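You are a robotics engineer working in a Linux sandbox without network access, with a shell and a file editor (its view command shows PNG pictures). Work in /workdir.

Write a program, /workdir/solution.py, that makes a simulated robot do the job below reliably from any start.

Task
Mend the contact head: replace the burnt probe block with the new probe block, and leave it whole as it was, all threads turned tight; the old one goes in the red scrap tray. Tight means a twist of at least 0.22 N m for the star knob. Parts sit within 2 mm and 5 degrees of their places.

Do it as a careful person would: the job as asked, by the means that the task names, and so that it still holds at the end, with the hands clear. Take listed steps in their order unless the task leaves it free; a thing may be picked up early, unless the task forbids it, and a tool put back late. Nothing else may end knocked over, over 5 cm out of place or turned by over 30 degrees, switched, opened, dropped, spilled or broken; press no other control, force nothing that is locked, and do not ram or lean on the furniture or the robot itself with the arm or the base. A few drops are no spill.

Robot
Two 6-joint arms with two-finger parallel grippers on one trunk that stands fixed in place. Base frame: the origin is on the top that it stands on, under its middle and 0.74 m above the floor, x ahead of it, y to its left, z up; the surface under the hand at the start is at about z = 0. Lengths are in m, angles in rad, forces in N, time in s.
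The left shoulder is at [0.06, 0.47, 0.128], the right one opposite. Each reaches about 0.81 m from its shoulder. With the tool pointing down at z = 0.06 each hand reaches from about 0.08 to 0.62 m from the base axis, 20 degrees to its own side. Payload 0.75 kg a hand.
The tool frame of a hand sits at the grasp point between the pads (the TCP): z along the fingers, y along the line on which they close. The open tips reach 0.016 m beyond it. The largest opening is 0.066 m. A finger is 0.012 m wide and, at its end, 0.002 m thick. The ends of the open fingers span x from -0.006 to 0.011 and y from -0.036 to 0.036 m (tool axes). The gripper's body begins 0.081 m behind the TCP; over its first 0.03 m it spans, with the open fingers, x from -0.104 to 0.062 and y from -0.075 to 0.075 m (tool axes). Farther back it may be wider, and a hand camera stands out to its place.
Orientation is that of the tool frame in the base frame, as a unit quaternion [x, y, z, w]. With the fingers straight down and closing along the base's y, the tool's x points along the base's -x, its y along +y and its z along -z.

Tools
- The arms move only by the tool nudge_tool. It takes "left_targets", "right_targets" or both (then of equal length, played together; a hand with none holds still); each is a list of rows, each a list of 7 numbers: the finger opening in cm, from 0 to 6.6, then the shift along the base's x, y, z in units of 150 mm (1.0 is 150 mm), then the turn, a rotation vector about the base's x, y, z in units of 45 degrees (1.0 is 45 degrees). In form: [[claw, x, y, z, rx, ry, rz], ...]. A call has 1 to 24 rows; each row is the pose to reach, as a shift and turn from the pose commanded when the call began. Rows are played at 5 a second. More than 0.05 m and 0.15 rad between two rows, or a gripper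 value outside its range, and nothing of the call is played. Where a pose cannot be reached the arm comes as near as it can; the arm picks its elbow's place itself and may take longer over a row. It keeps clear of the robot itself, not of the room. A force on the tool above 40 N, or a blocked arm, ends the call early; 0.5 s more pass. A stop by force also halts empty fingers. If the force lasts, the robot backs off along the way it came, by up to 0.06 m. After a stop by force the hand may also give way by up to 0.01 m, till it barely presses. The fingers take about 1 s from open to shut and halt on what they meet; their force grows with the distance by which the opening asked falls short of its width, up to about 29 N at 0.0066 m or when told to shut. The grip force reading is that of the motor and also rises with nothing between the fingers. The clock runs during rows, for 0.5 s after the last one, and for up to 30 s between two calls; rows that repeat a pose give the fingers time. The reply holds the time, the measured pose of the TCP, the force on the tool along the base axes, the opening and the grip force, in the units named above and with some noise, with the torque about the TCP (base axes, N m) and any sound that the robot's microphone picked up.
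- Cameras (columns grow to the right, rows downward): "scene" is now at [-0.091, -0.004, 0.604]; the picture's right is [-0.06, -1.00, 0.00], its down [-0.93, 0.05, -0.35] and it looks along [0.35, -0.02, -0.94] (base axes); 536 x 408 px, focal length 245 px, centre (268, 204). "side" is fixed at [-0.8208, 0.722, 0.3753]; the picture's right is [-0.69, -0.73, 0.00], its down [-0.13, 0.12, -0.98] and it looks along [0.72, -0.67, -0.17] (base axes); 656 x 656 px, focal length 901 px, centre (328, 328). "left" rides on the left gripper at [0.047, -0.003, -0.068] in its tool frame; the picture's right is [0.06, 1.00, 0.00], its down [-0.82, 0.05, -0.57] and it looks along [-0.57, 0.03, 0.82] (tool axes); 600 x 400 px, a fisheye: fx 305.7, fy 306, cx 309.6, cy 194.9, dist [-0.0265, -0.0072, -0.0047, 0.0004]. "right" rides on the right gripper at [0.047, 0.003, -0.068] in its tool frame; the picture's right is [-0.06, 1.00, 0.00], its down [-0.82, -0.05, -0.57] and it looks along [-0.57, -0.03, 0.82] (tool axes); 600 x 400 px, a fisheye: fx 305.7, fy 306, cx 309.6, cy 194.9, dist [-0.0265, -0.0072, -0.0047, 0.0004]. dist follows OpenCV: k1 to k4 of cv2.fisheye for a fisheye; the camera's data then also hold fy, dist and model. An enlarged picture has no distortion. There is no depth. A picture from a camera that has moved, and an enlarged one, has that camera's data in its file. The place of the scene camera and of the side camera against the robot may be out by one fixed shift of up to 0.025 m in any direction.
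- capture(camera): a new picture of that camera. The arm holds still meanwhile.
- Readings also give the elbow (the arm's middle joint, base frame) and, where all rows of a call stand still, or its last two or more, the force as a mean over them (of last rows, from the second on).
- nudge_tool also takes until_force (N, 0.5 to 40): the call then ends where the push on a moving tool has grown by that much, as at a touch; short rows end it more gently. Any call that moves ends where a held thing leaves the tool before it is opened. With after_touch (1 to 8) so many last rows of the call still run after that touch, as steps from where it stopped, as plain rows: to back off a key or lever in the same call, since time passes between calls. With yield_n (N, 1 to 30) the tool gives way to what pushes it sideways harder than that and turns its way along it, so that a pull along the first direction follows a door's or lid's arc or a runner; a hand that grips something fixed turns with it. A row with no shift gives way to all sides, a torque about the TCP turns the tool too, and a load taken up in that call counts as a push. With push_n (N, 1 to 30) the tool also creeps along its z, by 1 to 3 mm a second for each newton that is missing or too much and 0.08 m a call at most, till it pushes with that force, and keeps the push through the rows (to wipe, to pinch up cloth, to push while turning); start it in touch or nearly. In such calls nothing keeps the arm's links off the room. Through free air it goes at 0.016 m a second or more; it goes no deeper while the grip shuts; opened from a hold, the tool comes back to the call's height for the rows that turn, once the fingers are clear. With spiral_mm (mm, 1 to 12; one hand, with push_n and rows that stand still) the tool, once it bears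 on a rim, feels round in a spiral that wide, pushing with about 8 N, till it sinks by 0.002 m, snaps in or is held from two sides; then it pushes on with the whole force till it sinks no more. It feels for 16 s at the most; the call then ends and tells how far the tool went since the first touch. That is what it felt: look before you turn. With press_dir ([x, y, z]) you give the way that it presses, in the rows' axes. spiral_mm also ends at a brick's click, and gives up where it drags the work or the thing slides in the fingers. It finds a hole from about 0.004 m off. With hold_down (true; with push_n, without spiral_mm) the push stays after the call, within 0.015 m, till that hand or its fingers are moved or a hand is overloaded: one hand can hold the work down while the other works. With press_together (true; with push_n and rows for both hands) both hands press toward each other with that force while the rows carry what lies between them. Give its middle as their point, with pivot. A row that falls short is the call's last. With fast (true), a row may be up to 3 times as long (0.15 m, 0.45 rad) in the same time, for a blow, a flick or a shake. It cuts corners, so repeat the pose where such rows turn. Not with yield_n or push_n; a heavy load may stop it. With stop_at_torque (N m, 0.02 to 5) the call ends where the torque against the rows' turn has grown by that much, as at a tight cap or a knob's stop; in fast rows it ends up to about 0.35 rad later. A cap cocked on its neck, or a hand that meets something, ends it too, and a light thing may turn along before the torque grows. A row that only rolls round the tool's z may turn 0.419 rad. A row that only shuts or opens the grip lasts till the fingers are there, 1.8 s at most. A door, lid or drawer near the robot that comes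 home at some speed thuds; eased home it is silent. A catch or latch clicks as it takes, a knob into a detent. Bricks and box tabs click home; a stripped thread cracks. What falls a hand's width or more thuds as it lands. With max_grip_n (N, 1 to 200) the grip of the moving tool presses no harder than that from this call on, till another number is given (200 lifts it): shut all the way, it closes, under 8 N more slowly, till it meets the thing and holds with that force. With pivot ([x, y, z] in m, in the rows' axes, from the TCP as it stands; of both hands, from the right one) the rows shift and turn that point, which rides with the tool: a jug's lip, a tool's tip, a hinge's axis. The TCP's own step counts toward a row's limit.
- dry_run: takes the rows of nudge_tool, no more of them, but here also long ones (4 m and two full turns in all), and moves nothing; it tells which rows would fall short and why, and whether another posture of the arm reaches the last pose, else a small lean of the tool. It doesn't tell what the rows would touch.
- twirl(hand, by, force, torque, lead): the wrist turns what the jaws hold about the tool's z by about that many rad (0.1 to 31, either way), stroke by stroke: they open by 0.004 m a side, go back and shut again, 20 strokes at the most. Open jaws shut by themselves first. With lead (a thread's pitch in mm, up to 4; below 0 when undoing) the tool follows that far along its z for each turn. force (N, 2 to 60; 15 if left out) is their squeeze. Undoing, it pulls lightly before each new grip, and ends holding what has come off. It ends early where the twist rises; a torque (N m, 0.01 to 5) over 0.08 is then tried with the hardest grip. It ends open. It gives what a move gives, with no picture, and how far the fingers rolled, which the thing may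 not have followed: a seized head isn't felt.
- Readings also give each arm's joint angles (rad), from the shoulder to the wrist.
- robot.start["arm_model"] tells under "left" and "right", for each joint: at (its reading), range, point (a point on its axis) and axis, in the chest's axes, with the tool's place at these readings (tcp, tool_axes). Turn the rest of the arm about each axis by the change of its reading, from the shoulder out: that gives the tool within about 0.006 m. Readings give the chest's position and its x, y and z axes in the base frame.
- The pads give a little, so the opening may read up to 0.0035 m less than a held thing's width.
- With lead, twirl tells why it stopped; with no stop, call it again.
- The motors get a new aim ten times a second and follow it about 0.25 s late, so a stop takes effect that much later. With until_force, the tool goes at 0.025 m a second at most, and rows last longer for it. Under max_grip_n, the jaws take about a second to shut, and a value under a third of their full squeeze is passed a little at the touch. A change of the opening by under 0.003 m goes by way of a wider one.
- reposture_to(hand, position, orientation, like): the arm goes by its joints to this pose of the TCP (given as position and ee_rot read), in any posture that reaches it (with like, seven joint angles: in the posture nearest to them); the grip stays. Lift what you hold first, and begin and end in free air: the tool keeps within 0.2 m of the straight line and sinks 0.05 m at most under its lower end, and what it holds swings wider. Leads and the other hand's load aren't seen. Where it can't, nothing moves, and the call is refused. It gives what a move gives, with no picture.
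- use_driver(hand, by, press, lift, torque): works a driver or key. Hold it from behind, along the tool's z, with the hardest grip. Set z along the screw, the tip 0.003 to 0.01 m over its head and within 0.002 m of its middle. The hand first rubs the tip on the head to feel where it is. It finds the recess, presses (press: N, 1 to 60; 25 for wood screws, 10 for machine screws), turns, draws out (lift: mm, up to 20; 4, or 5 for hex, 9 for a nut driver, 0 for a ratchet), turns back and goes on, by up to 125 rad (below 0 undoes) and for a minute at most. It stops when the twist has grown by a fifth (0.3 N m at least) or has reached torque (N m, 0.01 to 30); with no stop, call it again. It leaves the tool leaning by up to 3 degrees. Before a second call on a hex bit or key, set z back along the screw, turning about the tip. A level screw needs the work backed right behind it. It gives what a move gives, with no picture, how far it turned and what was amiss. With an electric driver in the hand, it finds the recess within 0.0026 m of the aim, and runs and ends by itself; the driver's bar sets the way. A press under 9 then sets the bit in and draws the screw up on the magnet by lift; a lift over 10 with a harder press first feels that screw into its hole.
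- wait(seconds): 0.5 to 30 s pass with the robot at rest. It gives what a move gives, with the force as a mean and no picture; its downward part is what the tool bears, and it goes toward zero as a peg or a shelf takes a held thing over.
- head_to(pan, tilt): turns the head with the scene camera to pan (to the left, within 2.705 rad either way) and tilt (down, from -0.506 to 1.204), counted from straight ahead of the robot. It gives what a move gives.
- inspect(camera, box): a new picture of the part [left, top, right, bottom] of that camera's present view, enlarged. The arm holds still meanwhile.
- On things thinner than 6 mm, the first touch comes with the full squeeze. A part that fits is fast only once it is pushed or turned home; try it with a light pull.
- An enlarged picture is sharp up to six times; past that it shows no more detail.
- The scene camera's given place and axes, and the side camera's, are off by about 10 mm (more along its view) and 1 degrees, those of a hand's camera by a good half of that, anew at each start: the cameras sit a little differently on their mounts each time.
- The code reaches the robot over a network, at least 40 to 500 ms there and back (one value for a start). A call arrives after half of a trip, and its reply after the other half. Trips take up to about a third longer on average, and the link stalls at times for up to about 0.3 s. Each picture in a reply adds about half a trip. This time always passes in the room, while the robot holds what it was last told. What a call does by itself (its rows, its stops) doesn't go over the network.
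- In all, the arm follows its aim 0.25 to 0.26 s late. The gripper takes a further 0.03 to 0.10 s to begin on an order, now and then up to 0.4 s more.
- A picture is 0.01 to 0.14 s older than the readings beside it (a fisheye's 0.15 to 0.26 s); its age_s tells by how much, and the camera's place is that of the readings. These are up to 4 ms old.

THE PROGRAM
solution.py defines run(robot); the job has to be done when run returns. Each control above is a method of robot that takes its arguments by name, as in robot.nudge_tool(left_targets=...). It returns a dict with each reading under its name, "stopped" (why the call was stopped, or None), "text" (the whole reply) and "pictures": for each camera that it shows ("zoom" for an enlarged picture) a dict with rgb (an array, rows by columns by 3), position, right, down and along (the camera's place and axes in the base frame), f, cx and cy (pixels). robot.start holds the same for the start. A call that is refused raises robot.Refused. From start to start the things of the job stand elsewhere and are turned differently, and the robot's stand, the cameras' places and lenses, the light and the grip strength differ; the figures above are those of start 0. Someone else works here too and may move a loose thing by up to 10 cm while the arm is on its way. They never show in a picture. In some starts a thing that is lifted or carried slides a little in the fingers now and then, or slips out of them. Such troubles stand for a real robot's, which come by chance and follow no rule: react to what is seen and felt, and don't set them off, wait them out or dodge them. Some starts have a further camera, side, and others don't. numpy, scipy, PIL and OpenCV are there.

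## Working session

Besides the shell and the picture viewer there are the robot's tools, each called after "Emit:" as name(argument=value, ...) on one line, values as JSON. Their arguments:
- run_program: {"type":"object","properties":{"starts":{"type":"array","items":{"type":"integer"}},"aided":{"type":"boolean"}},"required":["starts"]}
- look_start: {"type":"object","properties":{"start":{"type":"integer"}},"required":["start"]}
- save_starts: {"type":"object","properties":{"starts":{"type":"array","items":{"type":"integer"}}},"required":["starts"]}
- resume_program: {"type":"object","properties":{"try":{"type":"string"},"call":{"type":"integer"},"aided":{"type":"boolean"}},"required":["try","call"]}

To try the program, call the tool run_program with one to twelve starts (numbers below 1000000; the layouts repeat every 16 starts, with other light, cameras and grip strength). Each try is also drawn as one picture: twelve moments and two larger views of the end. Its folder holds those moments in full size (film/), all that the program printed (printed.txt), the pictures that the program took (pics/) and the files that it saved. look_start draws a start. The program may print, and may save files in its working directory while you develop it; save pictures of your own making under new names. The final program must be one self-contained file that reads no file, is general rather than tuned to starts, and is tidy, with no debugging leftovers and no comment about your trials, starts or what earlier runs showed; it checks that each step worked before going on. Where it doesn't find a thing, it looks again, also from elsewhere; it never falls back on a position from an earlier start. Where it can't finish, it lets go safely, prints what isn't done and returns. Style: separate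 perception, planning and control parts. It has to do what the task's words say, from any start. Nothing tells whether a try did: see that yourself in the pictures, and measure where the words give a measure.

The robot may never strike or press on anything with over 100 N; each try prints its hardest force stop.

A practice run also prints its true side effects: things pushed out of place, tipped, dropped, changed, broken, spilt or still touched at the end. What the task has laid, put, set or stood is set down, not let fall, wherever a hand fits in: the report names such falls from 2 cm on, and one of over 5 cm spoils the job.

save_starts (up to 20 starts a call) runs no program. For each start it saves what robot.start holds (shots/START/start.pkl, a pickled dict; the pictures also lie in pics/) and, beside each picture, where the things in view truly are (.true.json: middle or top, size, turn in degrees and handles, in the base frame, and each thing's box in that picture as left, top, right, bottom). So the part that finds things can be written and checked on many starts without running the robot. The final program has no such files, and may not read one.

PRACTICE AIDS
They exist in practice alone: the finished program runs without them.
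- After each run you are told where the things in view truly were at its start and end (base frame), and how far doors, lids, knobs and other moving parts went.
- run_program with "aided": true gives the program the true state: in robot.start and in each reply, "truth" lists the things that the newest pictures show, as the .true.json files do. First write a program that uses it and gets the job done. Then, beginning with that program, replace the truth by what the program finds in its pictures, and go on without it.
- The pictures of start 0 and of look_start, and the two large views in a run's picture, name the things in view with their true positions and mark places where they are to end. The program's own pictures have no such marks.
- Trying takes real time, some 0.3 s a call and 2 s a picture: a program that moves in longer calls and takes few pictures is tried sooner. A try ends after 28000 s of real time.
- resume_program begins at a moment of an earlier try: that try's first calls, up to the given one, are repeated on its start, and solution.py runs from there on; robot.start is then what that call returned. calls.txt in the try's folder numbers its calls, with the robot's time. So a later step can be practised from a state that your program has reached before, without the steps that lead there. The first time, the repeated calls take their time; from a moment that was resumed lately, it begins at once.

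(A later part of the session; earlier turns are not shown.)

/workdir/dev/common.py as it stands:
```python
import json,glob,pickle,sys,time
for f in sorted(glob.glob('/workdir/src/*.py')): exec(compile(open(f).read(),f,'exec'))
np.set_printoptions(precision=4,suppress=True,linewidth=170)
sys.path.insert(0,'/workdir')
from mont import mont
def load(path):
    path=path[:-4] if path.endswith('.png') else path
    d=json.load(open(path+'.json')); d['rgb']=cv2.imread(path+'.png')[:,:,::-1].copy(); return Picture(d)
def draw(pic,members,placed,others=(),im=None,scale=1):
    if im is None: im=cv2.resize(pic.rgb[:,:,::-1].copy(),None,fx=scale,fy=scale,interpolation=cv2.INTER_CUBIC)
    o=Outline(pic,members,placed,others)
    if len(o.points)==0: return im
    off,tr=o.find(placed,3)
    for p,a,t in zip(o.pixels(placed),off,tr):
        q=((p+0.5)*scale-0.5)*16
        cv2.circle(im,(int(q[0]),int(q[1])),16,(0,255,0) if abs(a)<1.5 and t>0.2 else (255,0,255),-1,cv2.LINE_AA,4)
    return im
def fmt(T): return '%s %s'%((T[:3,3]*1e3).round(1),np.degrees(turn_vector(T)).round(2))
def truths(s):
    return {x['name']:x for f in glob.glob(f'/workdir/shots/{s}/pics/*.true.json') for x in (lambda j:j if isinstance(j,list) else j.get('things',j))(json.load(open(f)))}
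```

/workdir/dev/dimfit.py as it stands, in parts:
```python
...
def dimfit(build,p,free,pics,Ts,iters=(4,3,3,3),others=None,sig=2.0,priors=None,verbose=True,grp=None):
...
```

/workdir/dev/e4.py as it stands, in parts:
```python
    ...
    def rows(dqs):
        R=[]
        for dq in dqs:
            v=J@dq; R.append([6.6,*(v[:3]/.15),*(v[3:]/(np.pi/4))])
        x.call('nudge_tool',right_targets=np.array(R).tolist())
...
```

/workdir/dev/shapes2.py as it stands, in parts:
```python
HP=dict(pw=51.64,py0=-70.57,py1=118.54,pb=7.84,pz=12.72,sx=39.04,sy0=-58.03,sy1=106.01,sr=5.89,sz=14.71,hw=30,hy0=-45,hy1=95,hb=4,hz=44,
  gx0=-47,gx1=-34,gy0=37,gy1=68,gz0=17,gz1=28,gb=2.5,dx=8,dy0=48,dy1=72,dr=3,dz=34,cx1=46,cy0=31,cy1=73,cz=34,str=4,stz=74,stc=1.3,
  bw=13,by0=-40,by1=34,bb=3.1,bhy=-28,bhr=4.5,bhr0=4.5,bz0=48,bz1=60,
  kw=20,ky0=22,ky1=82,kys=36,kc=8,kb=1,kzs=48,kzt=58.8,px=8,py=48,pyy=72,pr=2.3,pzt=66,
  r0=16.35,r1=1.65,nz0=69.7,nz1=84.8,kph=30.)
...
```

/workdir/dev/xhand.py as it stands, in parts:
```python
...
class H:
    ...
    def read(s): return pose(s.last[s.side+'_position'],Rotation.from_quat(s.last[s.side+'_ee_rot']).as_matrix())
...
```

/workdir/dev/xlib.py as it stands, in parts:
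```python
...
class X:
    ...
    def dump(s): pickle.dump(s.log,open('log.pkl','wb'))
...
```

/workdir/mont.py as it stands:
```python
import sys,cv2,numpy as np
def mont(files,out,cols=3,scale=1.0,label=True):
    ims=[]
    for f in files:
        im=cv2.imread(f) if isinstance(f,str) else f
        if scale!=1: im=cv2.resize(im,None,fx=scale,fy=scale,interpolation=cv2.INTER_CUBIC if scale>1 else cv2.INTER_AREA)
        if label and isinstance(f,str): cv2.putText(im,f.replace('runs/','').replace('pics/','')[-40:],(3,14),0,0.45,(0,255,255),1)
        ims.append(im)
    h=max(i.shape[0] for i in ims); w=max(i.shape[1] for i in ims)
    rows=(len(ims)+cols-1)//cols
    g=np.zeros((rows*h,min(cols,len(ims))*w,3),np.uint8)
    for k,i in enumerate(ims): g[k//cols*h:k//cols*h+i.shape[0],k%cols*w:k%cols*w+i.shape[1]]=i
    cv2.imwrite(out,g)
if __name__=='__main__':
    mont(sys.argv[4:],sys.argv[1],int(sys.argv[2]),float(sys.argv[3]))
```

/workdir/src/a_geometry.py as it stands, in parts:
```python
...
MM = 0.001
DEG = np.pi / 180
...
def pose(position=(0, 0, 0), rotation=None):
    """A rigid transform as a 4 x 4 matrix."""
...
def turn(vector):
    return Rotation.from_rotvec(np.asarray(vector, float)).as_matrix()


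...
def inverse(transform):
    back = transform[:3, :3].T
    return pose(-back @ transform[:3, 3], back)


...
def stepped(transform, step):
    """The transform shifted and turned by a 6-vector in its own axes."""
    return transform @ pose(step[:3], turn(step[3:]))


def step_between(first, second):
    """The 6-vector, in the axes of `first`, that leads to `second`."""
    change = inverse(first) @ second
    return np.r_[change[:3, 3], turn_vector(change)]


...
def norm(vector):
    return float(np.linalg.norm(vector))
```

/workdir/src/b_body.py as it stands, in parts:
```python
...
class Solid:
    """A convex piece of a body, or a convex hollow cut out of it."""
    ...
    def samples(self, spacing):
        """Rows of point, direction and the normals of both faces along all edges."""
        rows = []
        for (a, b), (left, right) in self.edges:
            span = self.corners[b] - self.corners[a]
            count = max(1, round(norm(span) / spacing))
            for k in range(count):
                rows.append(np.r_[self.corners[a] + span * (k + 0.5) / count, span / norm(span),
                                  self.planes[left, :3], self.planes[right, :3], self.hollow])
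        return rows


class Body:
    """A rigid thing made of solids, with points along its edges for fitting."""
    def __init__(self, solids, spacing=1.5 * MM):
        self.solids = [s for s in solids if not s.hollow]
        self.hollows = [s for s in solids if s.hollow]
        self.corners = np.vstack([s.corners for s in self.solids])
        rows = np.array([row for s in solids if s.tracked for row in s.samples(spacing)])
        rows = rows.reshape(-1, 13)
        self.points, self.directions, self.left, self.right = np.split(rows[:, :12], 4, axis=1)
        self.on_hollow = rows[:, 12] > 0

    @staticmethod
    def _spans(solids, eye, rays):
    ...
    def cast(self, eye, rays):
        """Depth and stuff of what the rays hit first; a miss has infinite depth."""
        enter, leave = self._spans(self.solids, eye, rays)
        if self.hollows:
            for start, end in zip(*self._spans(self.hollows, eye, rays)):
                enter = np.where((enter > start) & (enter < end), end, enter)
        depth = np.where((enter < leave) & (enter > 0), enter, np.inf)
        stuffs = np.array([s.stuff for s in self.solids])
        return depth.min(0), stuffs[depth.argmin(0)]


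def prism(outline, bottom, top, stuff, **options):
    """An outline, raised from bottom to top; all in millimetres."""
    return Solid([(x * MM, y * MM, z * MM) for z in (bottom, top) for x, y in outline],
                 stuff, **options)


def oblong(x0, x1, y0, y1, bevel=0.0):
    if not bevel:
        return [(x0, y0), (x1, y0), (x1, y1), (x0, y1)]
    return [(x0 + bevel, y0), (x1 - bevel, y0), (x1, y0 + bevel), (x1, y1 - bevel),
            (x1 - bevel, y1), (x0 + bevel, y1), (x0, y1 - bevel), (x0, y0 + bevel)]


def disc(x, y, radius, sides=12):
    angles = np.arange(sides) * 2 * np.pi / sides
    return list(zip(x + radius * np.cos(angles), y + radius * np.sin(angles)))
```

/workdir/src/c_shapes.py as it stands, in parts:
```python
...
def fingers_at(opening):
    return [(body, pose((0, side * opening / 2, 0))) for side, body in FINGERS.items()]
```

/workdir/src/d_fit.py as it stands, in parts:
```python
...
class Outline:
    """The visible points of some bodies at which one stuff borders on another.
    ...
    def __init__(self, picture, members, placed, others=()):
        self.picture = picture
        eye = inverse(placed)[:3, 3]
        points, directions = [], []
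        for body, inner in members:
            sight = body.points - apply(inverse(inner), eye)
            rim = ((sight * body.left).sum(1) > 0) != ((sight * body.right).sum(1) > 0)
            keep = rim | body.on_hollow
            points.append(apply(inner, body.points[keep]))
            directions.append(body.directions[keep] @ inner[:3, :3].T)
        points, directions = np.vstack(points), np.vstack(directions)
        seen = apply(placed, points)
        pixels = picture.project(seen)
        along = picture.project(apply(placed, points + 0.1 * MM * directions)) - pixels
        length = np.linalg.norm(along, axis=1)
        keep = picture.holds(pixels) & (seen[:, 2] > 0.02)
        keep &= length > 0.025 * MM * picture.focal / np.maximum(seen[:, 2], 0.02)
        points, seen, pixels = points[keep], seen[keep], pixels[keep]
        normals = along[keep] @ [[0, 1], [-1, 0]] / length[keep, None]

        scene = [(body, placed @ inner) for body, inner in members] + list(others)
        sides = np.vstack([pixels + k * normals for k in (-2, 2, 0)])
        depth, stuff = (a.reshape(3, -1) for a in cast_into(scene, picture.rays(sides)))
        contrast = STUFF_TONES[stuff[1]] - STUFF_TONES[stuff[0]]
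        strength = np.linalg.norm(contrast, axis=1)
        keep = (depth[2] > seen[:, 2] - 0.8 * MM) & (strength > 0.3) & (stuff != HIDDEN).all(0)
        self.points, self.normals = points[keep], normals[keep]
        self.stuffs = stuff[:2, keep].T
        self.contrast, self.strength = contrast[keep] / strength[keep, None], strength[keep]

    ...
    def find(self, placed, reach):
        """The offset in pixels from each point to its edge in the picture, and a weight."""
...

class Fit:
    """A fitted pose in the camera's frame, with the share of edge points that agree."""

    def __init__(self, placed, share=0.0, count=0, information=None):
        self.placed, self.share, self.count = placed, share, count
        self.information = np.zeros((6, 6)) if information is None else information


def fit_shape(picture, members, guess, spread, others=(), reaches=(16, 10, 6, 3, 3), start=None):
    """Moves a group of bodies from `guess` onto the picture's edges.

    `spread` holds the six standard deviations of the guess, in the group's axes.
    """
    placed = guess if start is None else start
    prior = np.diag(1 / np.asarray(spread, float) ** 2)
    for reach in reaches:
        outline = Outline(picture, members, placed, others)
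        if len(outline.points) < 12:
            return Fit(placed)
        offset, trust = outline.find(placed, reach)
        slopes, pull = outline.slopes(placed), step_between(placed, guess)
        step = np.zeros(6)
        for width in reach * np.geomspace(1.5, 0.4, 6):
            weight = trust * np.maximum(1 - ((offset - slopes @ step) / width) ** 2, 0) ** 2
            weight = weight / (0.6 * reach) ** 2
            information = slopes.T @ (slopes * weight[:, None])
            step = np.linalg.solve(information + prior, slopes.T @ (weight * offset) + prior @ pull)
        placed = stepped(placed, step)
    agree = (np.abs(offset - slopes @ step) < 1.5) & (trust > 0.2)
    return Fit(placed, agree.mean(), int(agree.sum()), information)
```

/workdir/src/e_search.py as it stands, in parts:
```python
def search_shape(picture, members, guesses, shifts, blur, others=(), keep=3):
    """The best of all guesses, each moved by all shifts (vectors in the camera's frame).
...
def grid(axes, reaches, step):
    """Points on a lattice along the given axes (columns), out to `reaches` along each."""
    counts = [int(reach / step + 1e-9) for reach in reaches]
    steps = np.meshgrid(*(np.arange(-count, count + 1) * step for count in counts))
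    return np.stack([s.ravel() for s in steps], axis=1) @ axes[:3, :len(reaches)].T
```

View /tmp/m.png

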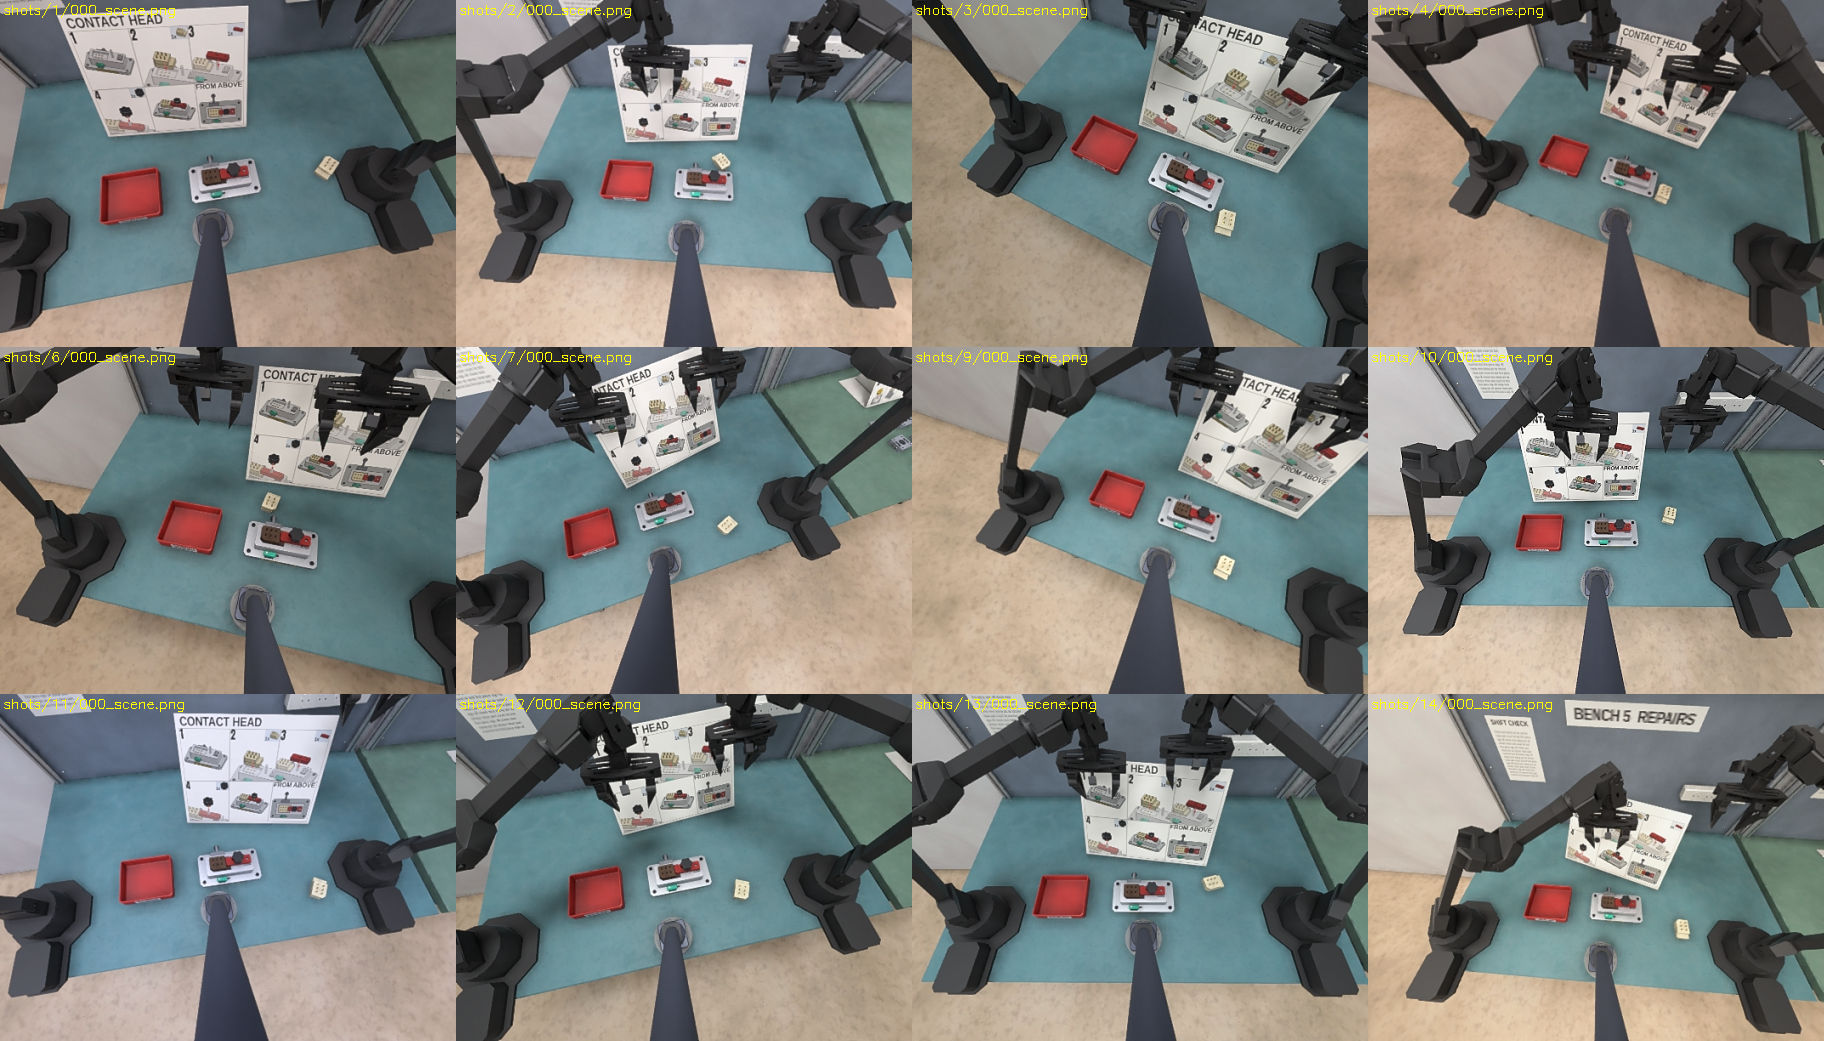

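```bash
cd /workdir && cat > dev/dims5.py <<'E'
exec(open('/workdir/dev/common.py').read()); exec(open('/workdir/dev/dimfit.py').read()); exec(open('/workdir/dev/shapes2.py').read())
import functools
def head_p(p):
    pl=oblong(-p['pw'],p['pw'],p['py0'],p['py1'],p['pb'])
    S=[prism(disc(x*p['dx'],y,p['dr'],16),p['dz']-1,p['dz']+.02,'yellow') for x in(-1,1) for y in np.linspace(p['dy0'],p['dy1'],3)]
    S+=[prism(pl,p['pz']-0.3,p['pz'],'metal'),
       prism(oblong(-p['hw'],p['hw'],p['hy0'],p['hy1'],p['hb']),p['pz'],p['hz'],'metal'),
       prism([(-21,21),(21,21),(21,83),(-13,83),(-21,75)],p['dz'],43,'metal',hollow=True,tracked=False)]
    for x in(-1,1):
        for y in(p['sy0'],p['sy1']): S.append(prism(disc(x*p['sx'],y,p['sr'],16),p['pz']-.2,p['sz'],'black'))
    S.append(Solid(np.array([(x,y,z) for y in(p['gy0'],p['gy1']) for x,z in oblong(p['gx0'],p['gx1'],p['gz0'],p['gz1'],p['gb'])])*MM,'green'))
    S.append(prism(oblong(-48,-31,40,65),12,22,'hidden',tracked=False))
    S.append(prism(oblong(-45,-37,28,37),21,30,'hidden',tracked=False))
    S.append(prism(oblong(30,48,31,76),13,35,'hidden',tracked=False))
    S.append(prism(oblong(44,84,42,62),0,31,'hidden',tracked=False))
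    S.append(prism(disc(0,0,4.3),44,74,'hidden',tracked=False))
    S.append(prism(disc(0,-28,4),44,57,'hidden',tracked=False))
    return Body(S)
def bar_p(p):
    return Body([prism(oblong(-p['bw'],p['bw'],p['by0'],p['by1'],p['bb']),p['bz0'],p['bz1'],'red'),
      prism(disc(0,0,p['bhr0'],16),p['bz1']-.02,p['bz1']+.02,'black'),prism(disc(0,p['bhy'],p['bhr'],16),p['bz1']-.02,p['bz1']+.02,'black')])
P=pickle.load(open('/tmp/P.pkl','rb')); V,T1,_=pickle.load(open('/tmp/Ts2.pkl','rb')); p,Ts=pickle.load(open('/tmp/Ts4.pkl','rb'))
pics=[load(f'/workdir/runs/{v}_zoom') for v in V]; kind=['hbok']*len(V)
m=P['078'][1]['mount']; others=[[(b,inverse(m)@T) for b,T in fingers_at(0.066)]]*len(V)
for n,k in {'078':'hbo','082':'hbo','158':'h','161':'h','164':'h','167':'h','170':'h','174':'h','177':'h','121':'ho','124':'ho','128':'ho'}.items():
    pic,r=P[n]; pics.append(pic); kind.append(k); others.append([(b,inverse(r['mount'])@T) for b,T in fingers_at(r['w'])])
I=np.eye(4); fn=dict(h=head_p,b=bar_p,o=block_p,k=knob_p)
class Rec(dict):
    def __getitem__(s,k): s.used.add(k); return dict.__getitem__(s,k)
used={}
for c in fn: r=Rec(HP); r.used=set(); fn[c](r); used[c]=sorted(r.used)
@functools.lru_cache(200)
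def mk(c,vals): return fn[c](dict(zip(used[c],vals)))
def mem(p,i): return [(mk(c,tuple(p[k] for k in used[c])),I) for c in kind[i]]
mem.key=lambda i:kind[i]
p.update(bhy=-28,bhr=4.6,bhr0=4.6,dx=8,dy0=48,dy1=72,dr=3,dz=34)
free='pw py0 py1 pb pz sx sy0 sy1 sr sz hw hy0 hy1 hz gx0 gx1 gy0 gy1 gz0 gz1 dx dy0 dy1 dr dz bhy bhr kc kys kzt r0 r1 nz0 nz1 bb'.split()
p,Ts=dimfit(mem,p,free,pics,Ts,iters=(12,10,8,6,5,4,4,3,3),others=others)
pickle.dump((p,Ts),open('/tmp/Ts5.pkl','wb'))
mont([draw(pics[i],mem(p,i),Ts[i],others[i]) for i in (1,7,9,11,12,13)],'/tmp/m.png',3,0.9)
E
python3 dev/dims5.py
```

```text
med [0.15 0.12 0.18 0.15 0.13 0.13 0.14 0.17 0.12 0.18 0.15 0.25 0.19 0.12 0.27 0.15 0.14 0.15]
pw=51.80(0.03), py0=-70.79(0.06), py1=118.68(0.05), pb=7.88(0.03), pz=12.24(0.07), sx=39.04(0.03), sy0=-58.14(0.05), sy1=106.01(0.04), sr=5.86(0.01), sz=14.61(0.09), hw=30.99(0.04), hy0=-46.00(0.13), hy1=93.83(0.12), hz=42.11(0.12), gx0=-46.97(0.05), gx1=-35.82(0.06), gy0=37.71(0.09), gy1=66.86(0.08), gz0=22.16(0.47), gz1=29.52(0.12), dx=8.01(0.03), dy0=46.81(0.08), dy1=70.69(0.08), dr=3.41(0.04), dz=34.54(0.14), bhy=-28.33(0.06), bhr=3.56(0.04), kc=7.81(0.07), kys=35.86(0.06), kzt=58.81(0.06), r0=16.37(0.03), r1=1.65(0.03), nz0=69.76(0.23), nz1=84.73(0.14), bb=3.02(0.05)
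```

View /tmp/m.png

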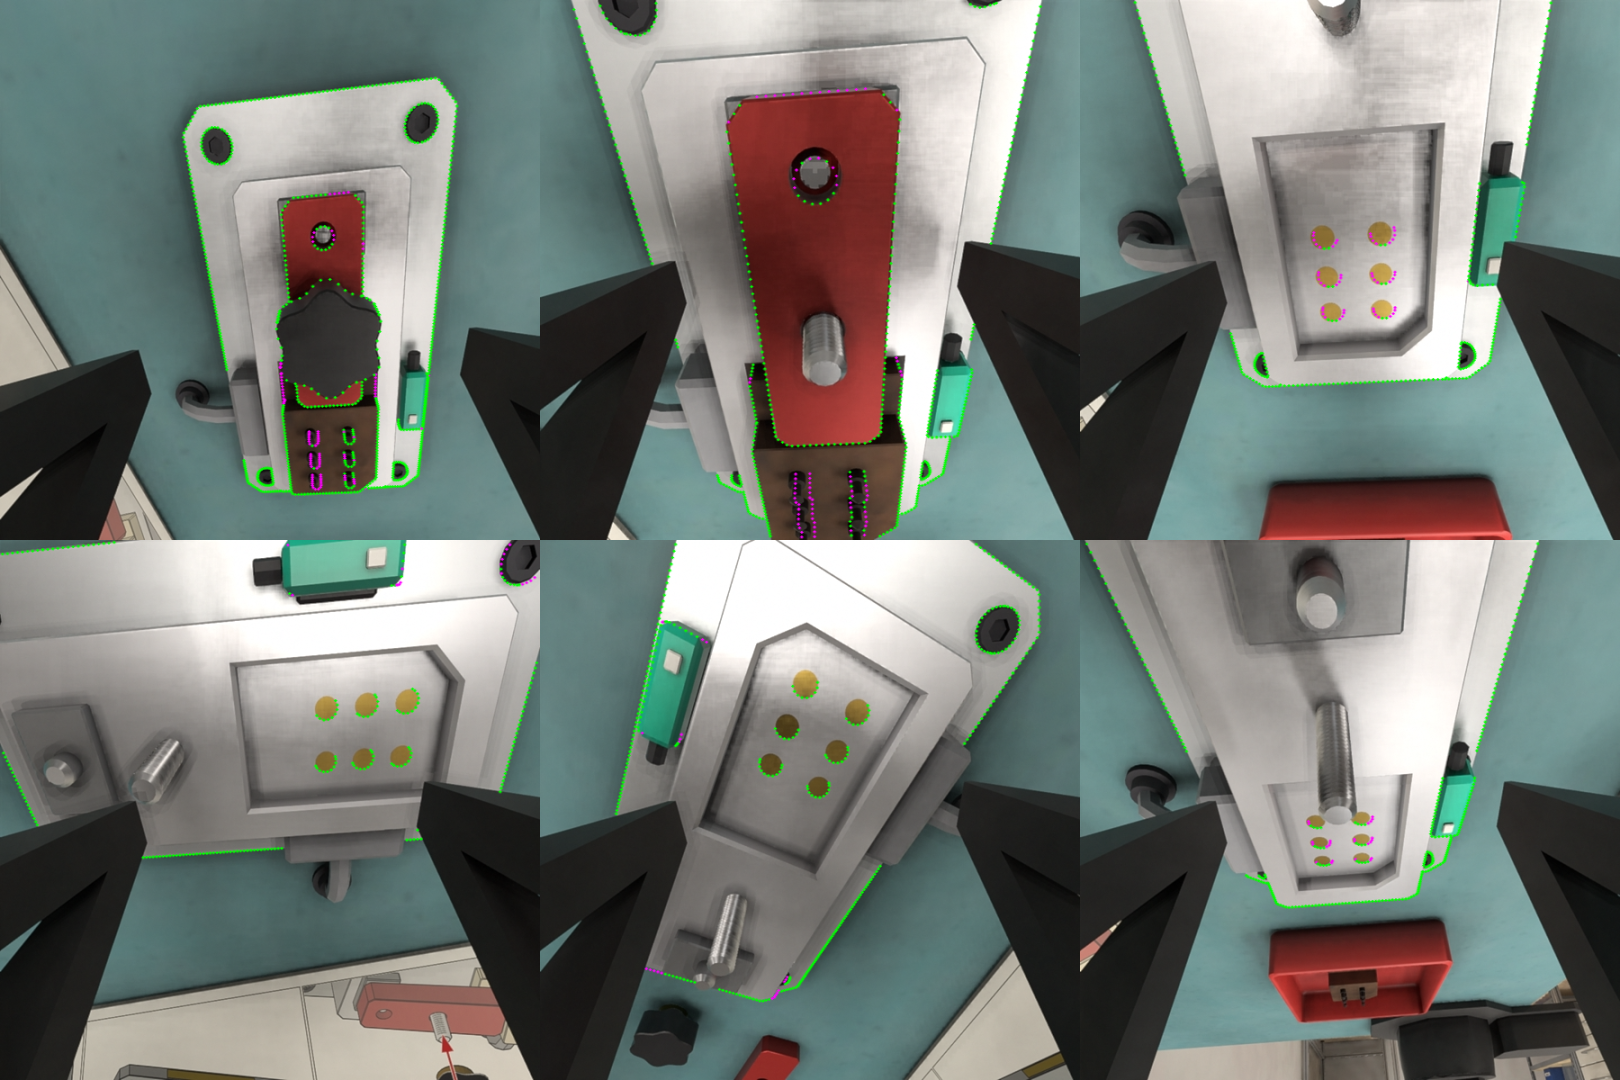

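```bash
cd /workdir && sed -i "s/p\['dz'\]-1,p\['dz'\]+.02,'yellow'/p['dz']-.03,p['dz']+.02,'yellow'/; s/disc(x\*p\['dx'\],y/disc(x*p['dx']+p['dxo'],y/; s/^p.update(bhy/HP['dxo']=0;p.update(dxo=0,bhy/; s/ dx dy0/ dxo dx dy0/" dev/dims5.py && sed -i "s/^I=np.eye(4); fn/HP['dxo']=0; I=np.eye(4); fn/; s/dy0=48,dy1=72,dr=3,/dy0=47,dy1=71,dr=3.2,/; s/bhy bhr kc/kc/" dev/dims5.py && python3 dev/dims5.py
```

```text
med [0.15 0.12 0.18 0.14 0.13 0.13 0.14 0.13 0.08 0.09 0.12 0.08 0.14 0.07 0.08 0.14 0.14 0.16]
pw=51.78(0.03), py0=-70.79(0.06), py1=118.66(0.05), pb=7.90(0.03), pz=12.28(0.07), sx=39.03(0.03), sy0=-58.12(0.05), sy1=105.99(0.04), sr=5.86(0.01), sz=14.64(0.09), hw=30.95(0.04), hy0=-46.03(0.12), hy1=93.82(0.12), hz=42.11(0.12), gx0=-46.85(0.04), gx1=-35.71(0.06), gy0=37.63(0.09), gy1=66.79(0.08), gz0=22.27(0.47), gz1=29.68(0.12), dxo=0.94(0.03), dx=8.00(0.02), dy0=46.88(0.06), dy1=70.88(0.07), dr=3.37(0.01), dz=34.34(0.11), kc=7.83(0.07), kys=35.86(0.06), kzt=58.80(0.06), r0=16.37(0.03), r1=1.65(0.03), nz0=69.75(0.23), nz1=84.72(0.14), bb=3.01(0.05)
```

View /tmp/m.png

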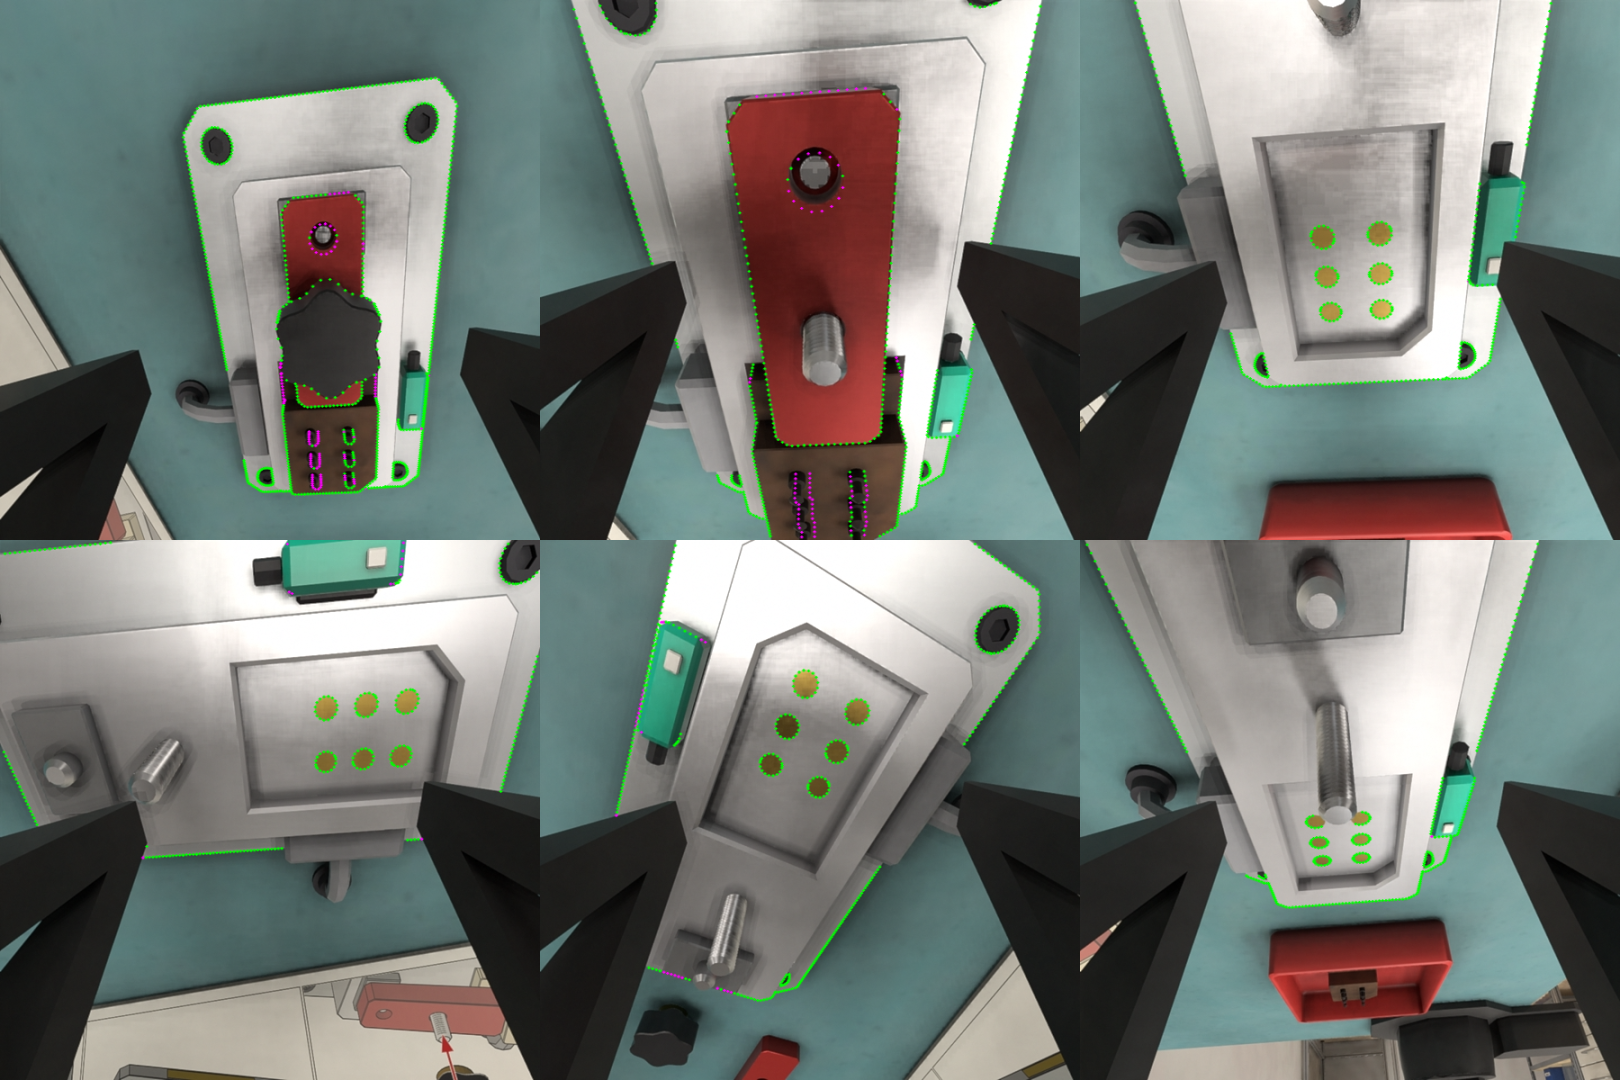

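```bash
cd /workdir && mkdir -p old && cp -r src old/src1 && python3 - <<'E'
import re
p='src/b_body.py'; s=open(p).read()
s=s.replace("""        depth = np.where((enter < leave) & (enter > 0), enter, np.inf)
        stuffs = np.array([s.stuff for s in self.solids])
        return depth.min(0), stuffs[depth.argmin(0)]
""","""        depth = np.where((enter < leave) & (enter > 0), enter, np.inf)
        return depth.min(0), self.stuffs[depth.argmin(0)]

    def gap(self, points):
        \"\"\"About how far the nearest of the points is from the body; negative inside it.\"\"\"
        heights = self.planes[:, :3] @ np.asarray(points).T + self.planes[:, 3:]
        return float(np.maximum.reduceat(heights, self.starts).min())
""")
s=s.replace("""        self.corners = np.vstack([s.corners for s in self.solids])
""","""        self.corners = np.vstack([s.corners for s in self.solids])
        self.middle = (self.corners.min(0) + self.corners.max(0)) / 2
        self.radius = np.linalg.norm(self.corners - self.middle, axis=1).max()
        self.stuffs = np.array([s.stuff for s in self.solids])
        self.planes = np.vstack([s.planes for s in self.solids]).astype(np.float32)
        self.starts = np.cumsum([0] + [len(s.planes) for s in self.solids[:-1]])
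""")
s=s.replace("""        self.on_hollow = rows[:, 12] > 0
""","")
s=s.replace("""        rows = rows.reshape(-1, 13)
        self.points, self.directions, self.left, self.right = np.split(rows[:, :12], 4, axis=1)
""","""        self.points, self.directions, self.left, self.right = np.split(rows.reshape(-1, 12), 4, 1)
""")
s=s.replace("self.planes[right, :3], self.hollow])","self.planes[right, :3]])")
open(p,'w').write(s)
p='src/d_fit.py'; s=open(p).read()
s=s.replace("""            rim = ((sight * body.left).sum(1) > 0) != ((sight * body.right).sum(1) > 0)
            keep = rim | body.on_hollow
""","""            keep = ((sight * body.left).sum(1) > 0) != ((sight * body.right).sum(1) > 0)
""")
s=s[:s.index("class Fit:")]+'''class Fit:
    """A fitted pose in the camera's frame, with the share and count of points that agree."""

    def __init__(self, placed, share=0.0, count=0, information=None):
        self.placed, self.share, self.count = placed, share, count
        self.information = np.zeros((6, 6)) if information is None else information

    @property
    def merit(self):
        return self.share ** 3 * self.count

    def good(self, share=0.55, count=25):
        return self.share >= share and self.count >= count


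def spread(*deviations):
    """The covariance of a step from its six deviations, in millimetres and degrees."""
    return np.diag((np.array(deviations, float) * np.repeat([MM, DEG], 3)) ** 2)


def fit_shape(picture, members, guess, doubt, others=(), reaches=(12, 8, 5, 3, 3), start=None):
    """Moves a group of bodies onto the picture's edges.

    `doubt` is the covariance of a step from `guess`; the fit begins at `start`.
    """
    placed = guess if start is None else start
    prior = np.linalg.inv(doubt)
    for reach in reaches:
        outline = Outline(picture, members, placed, others)
        if len(outline.points) < 12:
            return Fit(placed)
        offset, trust = outline.find(placed, reach)
        slopes, pull = outline.slopes(placed), step_between(placed, guess)
        step = np.zeros(6)
        for width in reach * np.geomspace(1.5, 0.4, 6):
            weight = trust * np.maximum(1 - ((offset - slopes @ step) / width) ** 2, 0) ** 2
            weight = weight / (0.7 * reach) ** 2
            information = slopes.T @ (slopes * weight[:, None])
            step = np.linalg.solve(information + prior, slopes.T @ (weight * offset) + prior @ pull)
        placed = stepped(placed, step)
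    agree = (np.abs(offset - slopes @ step) < 1.5) & (trust > 0.2)
    return Fit(placed, agree.mean(), int(agree.sum()), information)
'''
open(p,'w').write(s)
E
cat > src/c_shapes.py <<'E'


def tool_down(position, yaw=0.0):
    """The tool with its fingers straight down; at yaw 0 they close along y."""
    return pose(position, turn([0, 0, yaw]) @ np.diag([-1.0, 1, -1]))


class Part(Body):
    """A loose part. Its origin lies in its underside and its x is the way it is gripped.

    `seat` is its place in the head's frame, `entry` how far above that it meets the head,
    `grasp` the place of the TCP and `period` the turn after which it looks the same.
    """

    def __init__(self, name, solids, seat, entry, grasp, width, period=2 * np.pi, spacing=1.2):
        super().__init__(solids, spacing * MM)
        self.name, self.period = name, period
        self.seat, self.entry = pose(np.array(seat) * MM), entry * MM
        self.grasp, self.width = np.array(grasp) * MM, width * MM
        self.hull = self.corners[ConvexHull(self.corners).vertices]


CONTACTS = [(x, y) for x in (-7, 9) for y in (-5, 7, 19)]


def make_head():
    """The origin lies on the bench under the stud, and y points to the probe block."""
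    sensor = [(x, y, z) for y in (37.6, 66.8) for x, z in oblong(-46.85, -35.7, 22.3, 29.7, 0.85)]
    pocket = [(-21, 21), (21, 21), (21, 83), (-13, 83), (-21, 75)]
    solids = [prism(disc(x, 52 + y, 3.37), 34.3, 34.35, 'yellow') for x, y in CONTACTS]
    solids += [prism(disc(x, y, 5.86), 12.1, 14.64, 'black')
               for x in (-39, 39) for y in (-58.1, 106)]
    solids += [prism(oblong(-51.78, 51.78, -70.8, 118.66, 7.9), 12, 12.28, 'metal'),
               prism(oblong(-31, 31, -46, 93.8, 4), 12.28, 42.1, 'metal'),
               prism(pocket, 34.33, 43, 'metal', hollow=True, tracked=False),
               prism(oblong(-15, 15, -39, -19), 42, 48, 'metal', tracked=False),
               Solid(np.array(sensor) * MM, 'green')]
    solids += [prism(outline, bottom, top, 'hidden', tracked=False) for outline, bottom, top in (
        (disc(0, 0, 4.3, 8), 42, 74), (disc(0, -29, 3.8, 8), 48, 57),
        (oblong(-48, -31, 40, 65), 12, 22), (oblong(-45, -37, 28, 37), 21, 30),
        (oblong(30, 48, 31, 76), 13, 35), (oblong(44, 84, 42, 62), 0, 31))]
    return Body(solids)


def make_block(name, stuff, pins):
    def outline(y0):
        return [(-19, y0), (19, y0), (20, y0 + 1), (20, 29), (19, 30),
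                (-12.2, 30), (-20, 22.2), (-20, y0 + 1)]
    solids = [prism(outline(-30), 0, 14, stuff), prism(outline(-16.1), 14, 24.8, stuff)]
    solids += [prism(disc(x, y, 2.2, 8), 24.8, 33, pins) for x, y in CONTACTS]
    return Part(name, solids, seat=(0, 52, 34), entry=8, grasp=(0, 4, 29), width=40)


def make_bar():
    solids = [prism(disc(0, y, 4.3), 11.98, 12.02, 'black') for y in (0, -29)]
    solids += [prism(oblong(-13, 13, -40, 34, 3), 0, 12, 'red')]
    return Part('clamp bar', solids, seat=(0, 0, 48), entry=26, grasp=(0, -1, 18), width=26)


def make_knob():
    angles = np.arange(37) * 2 * np.pi / 36
    radii = 16.37 - 1.65 * np.cos(6 * angles)
    rim = np.c_[radii * np.cos(angles), radii * np.sin(angles)]
    solids = [prism([(0, 0), rim[k], rim[k + 1]], 9.75, 24.7, 'black') for k in range(36)]
    solids += [prism(disc(0, 0, 9), 0, 9.75, 'hidden', tracked=False)]
    return Part('star knob', solids, seat=(0, 0, 60), entry=14, grasp=(0, 0, 26), width=31,
                period=60 * DEG, spacing=1.5)


def make_tray():
    solids = [prism(oblong(-65, 65, -75, 75, 4), 0, 35, 'red'),
              prism(oblong(-61, 61, -71, 71, 3), 4, 36, 'red', hollow=True, tracked=False)]
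    return Body(solids, 3 * MM)


def make_finger(side):
    """A finger in the tool's frame, its pad in the plane y = 0."""
    tip = [(x, side * y, 16) for x in (-1.0, 8.9) for y in (-0.2, 1.4)]
    waist = [(x, side * y, -14) for x in (-11.7, 14.7) for y in (2.85, 15.3)]
    root = [(x, side * y, -60) for x in (-28, 27) for y in (5, 40)]
    return Body([Solid(np.array(tip + waist) * MM, 'black'),
                 Solid(np.array(waist + root) * MM, 'hidden', tracked=False)], 0.8 * MM)


HEAD, TRAY, BAR, KNOB = make_head(), make_tray(), make_bar(), make_knob()
BURNT = make_block('burnt probe block', 'burnt', 'hidden')
NEW = make_block('new probe block', 'cream', 'gold')
FINGERS = {side: make_finger(side) for side in (-1, 1)}
PITCH = 1 * MM
THREAD_LENGTH = 7 * MM


def alone(body):
    return [(body, np.eye(4))]


def fingers_at(opening):
    return [(body, pose((0, side * opening / 2, 0))) for side, body in FINGERS.items()]
E
sed -i 's/def disc(x, y, radius, sides=12)/def disc(x, y, radius, sides=16)/' src/b_body.py
cat >> src/e_search.py <<'E'


def best_fit(picture, members, starts, doubt, others=(), guess=None):
    """The best of the fits from several starts, held to `guess` or else to each start."""
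    fits = [fit_shape(picture, members, start if guess is None else guess, doubt, others,
                      start=start) for start in starts]
    return max(fits, key=lambda fit: fit.merit, default=Fit(np.eye(4)))


def locate(picture, members, guess, doubt, others=()):
    """Fits bodies near `guess`; where that fails, searches as far as `doubt` allows."""
    fit = fit_shape(picture, members, guess, doubt, others)
    if fit.good(0.75):
        return fit
    variances, axes = np.linalg.eigh(doubt[:3, :3])
    reaches = np.clip(3 * np.sqrt(variances[1:]), 6 * MM, 60 * MM)
    blur = max(reaches.max() / 14, 1.5 * MM)
    shifts = grid(guess[:3, :3] @ axes[:, 1:], reaches, blur)
    variances, axes = np.linalg.eigh(doubt[3:, 3:])
    count = int(min(2.5 * np.sqrt(variances[2]), 30 * DEG) / (5 * DEG))
    middle = members[0][0].middle
    guesses = [turned_about(guess, middle, axes[:, 2] * k * 5 * DEG)
               for k in range(-count, count + 1)]
    starts = [start for _, start in search_shape(picture, members, guesses, shifts, blur, others)]
    return max(fit, best_fit(picture, members, starts, doubt, others, guess), key=lambda f: f.merit)
E
cat >> src/a_geometry.py <<'E'


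def turned_about(transform, point, vector):
    """The transform turned about one of its own points, by a vector in its own axes."""
    return transform @ pose(point, turn(vector)) @ pose(-np.asarray(point))


def lever(arm):
    """Takes a step about one point to the same step about a point `arm` away from it."""
    result = np.eye(6)
    result[:3, 3:] = np.cross(arm, np.eye(3))
    return result
E
python3 - <<'E'
exec(open('/workdir/dev/common.py').read())
a=np.array([.1,.2,.3]); w=np.array([.3,-.1,.2]); print(lever(a)@np.r_[0,0,0,w], np.cross(w,a))
E
```

```text
[-0.07 -0.07  0.07  0.3  -0.1   0.2 ] [-0.07 -0.07  0.07]
```

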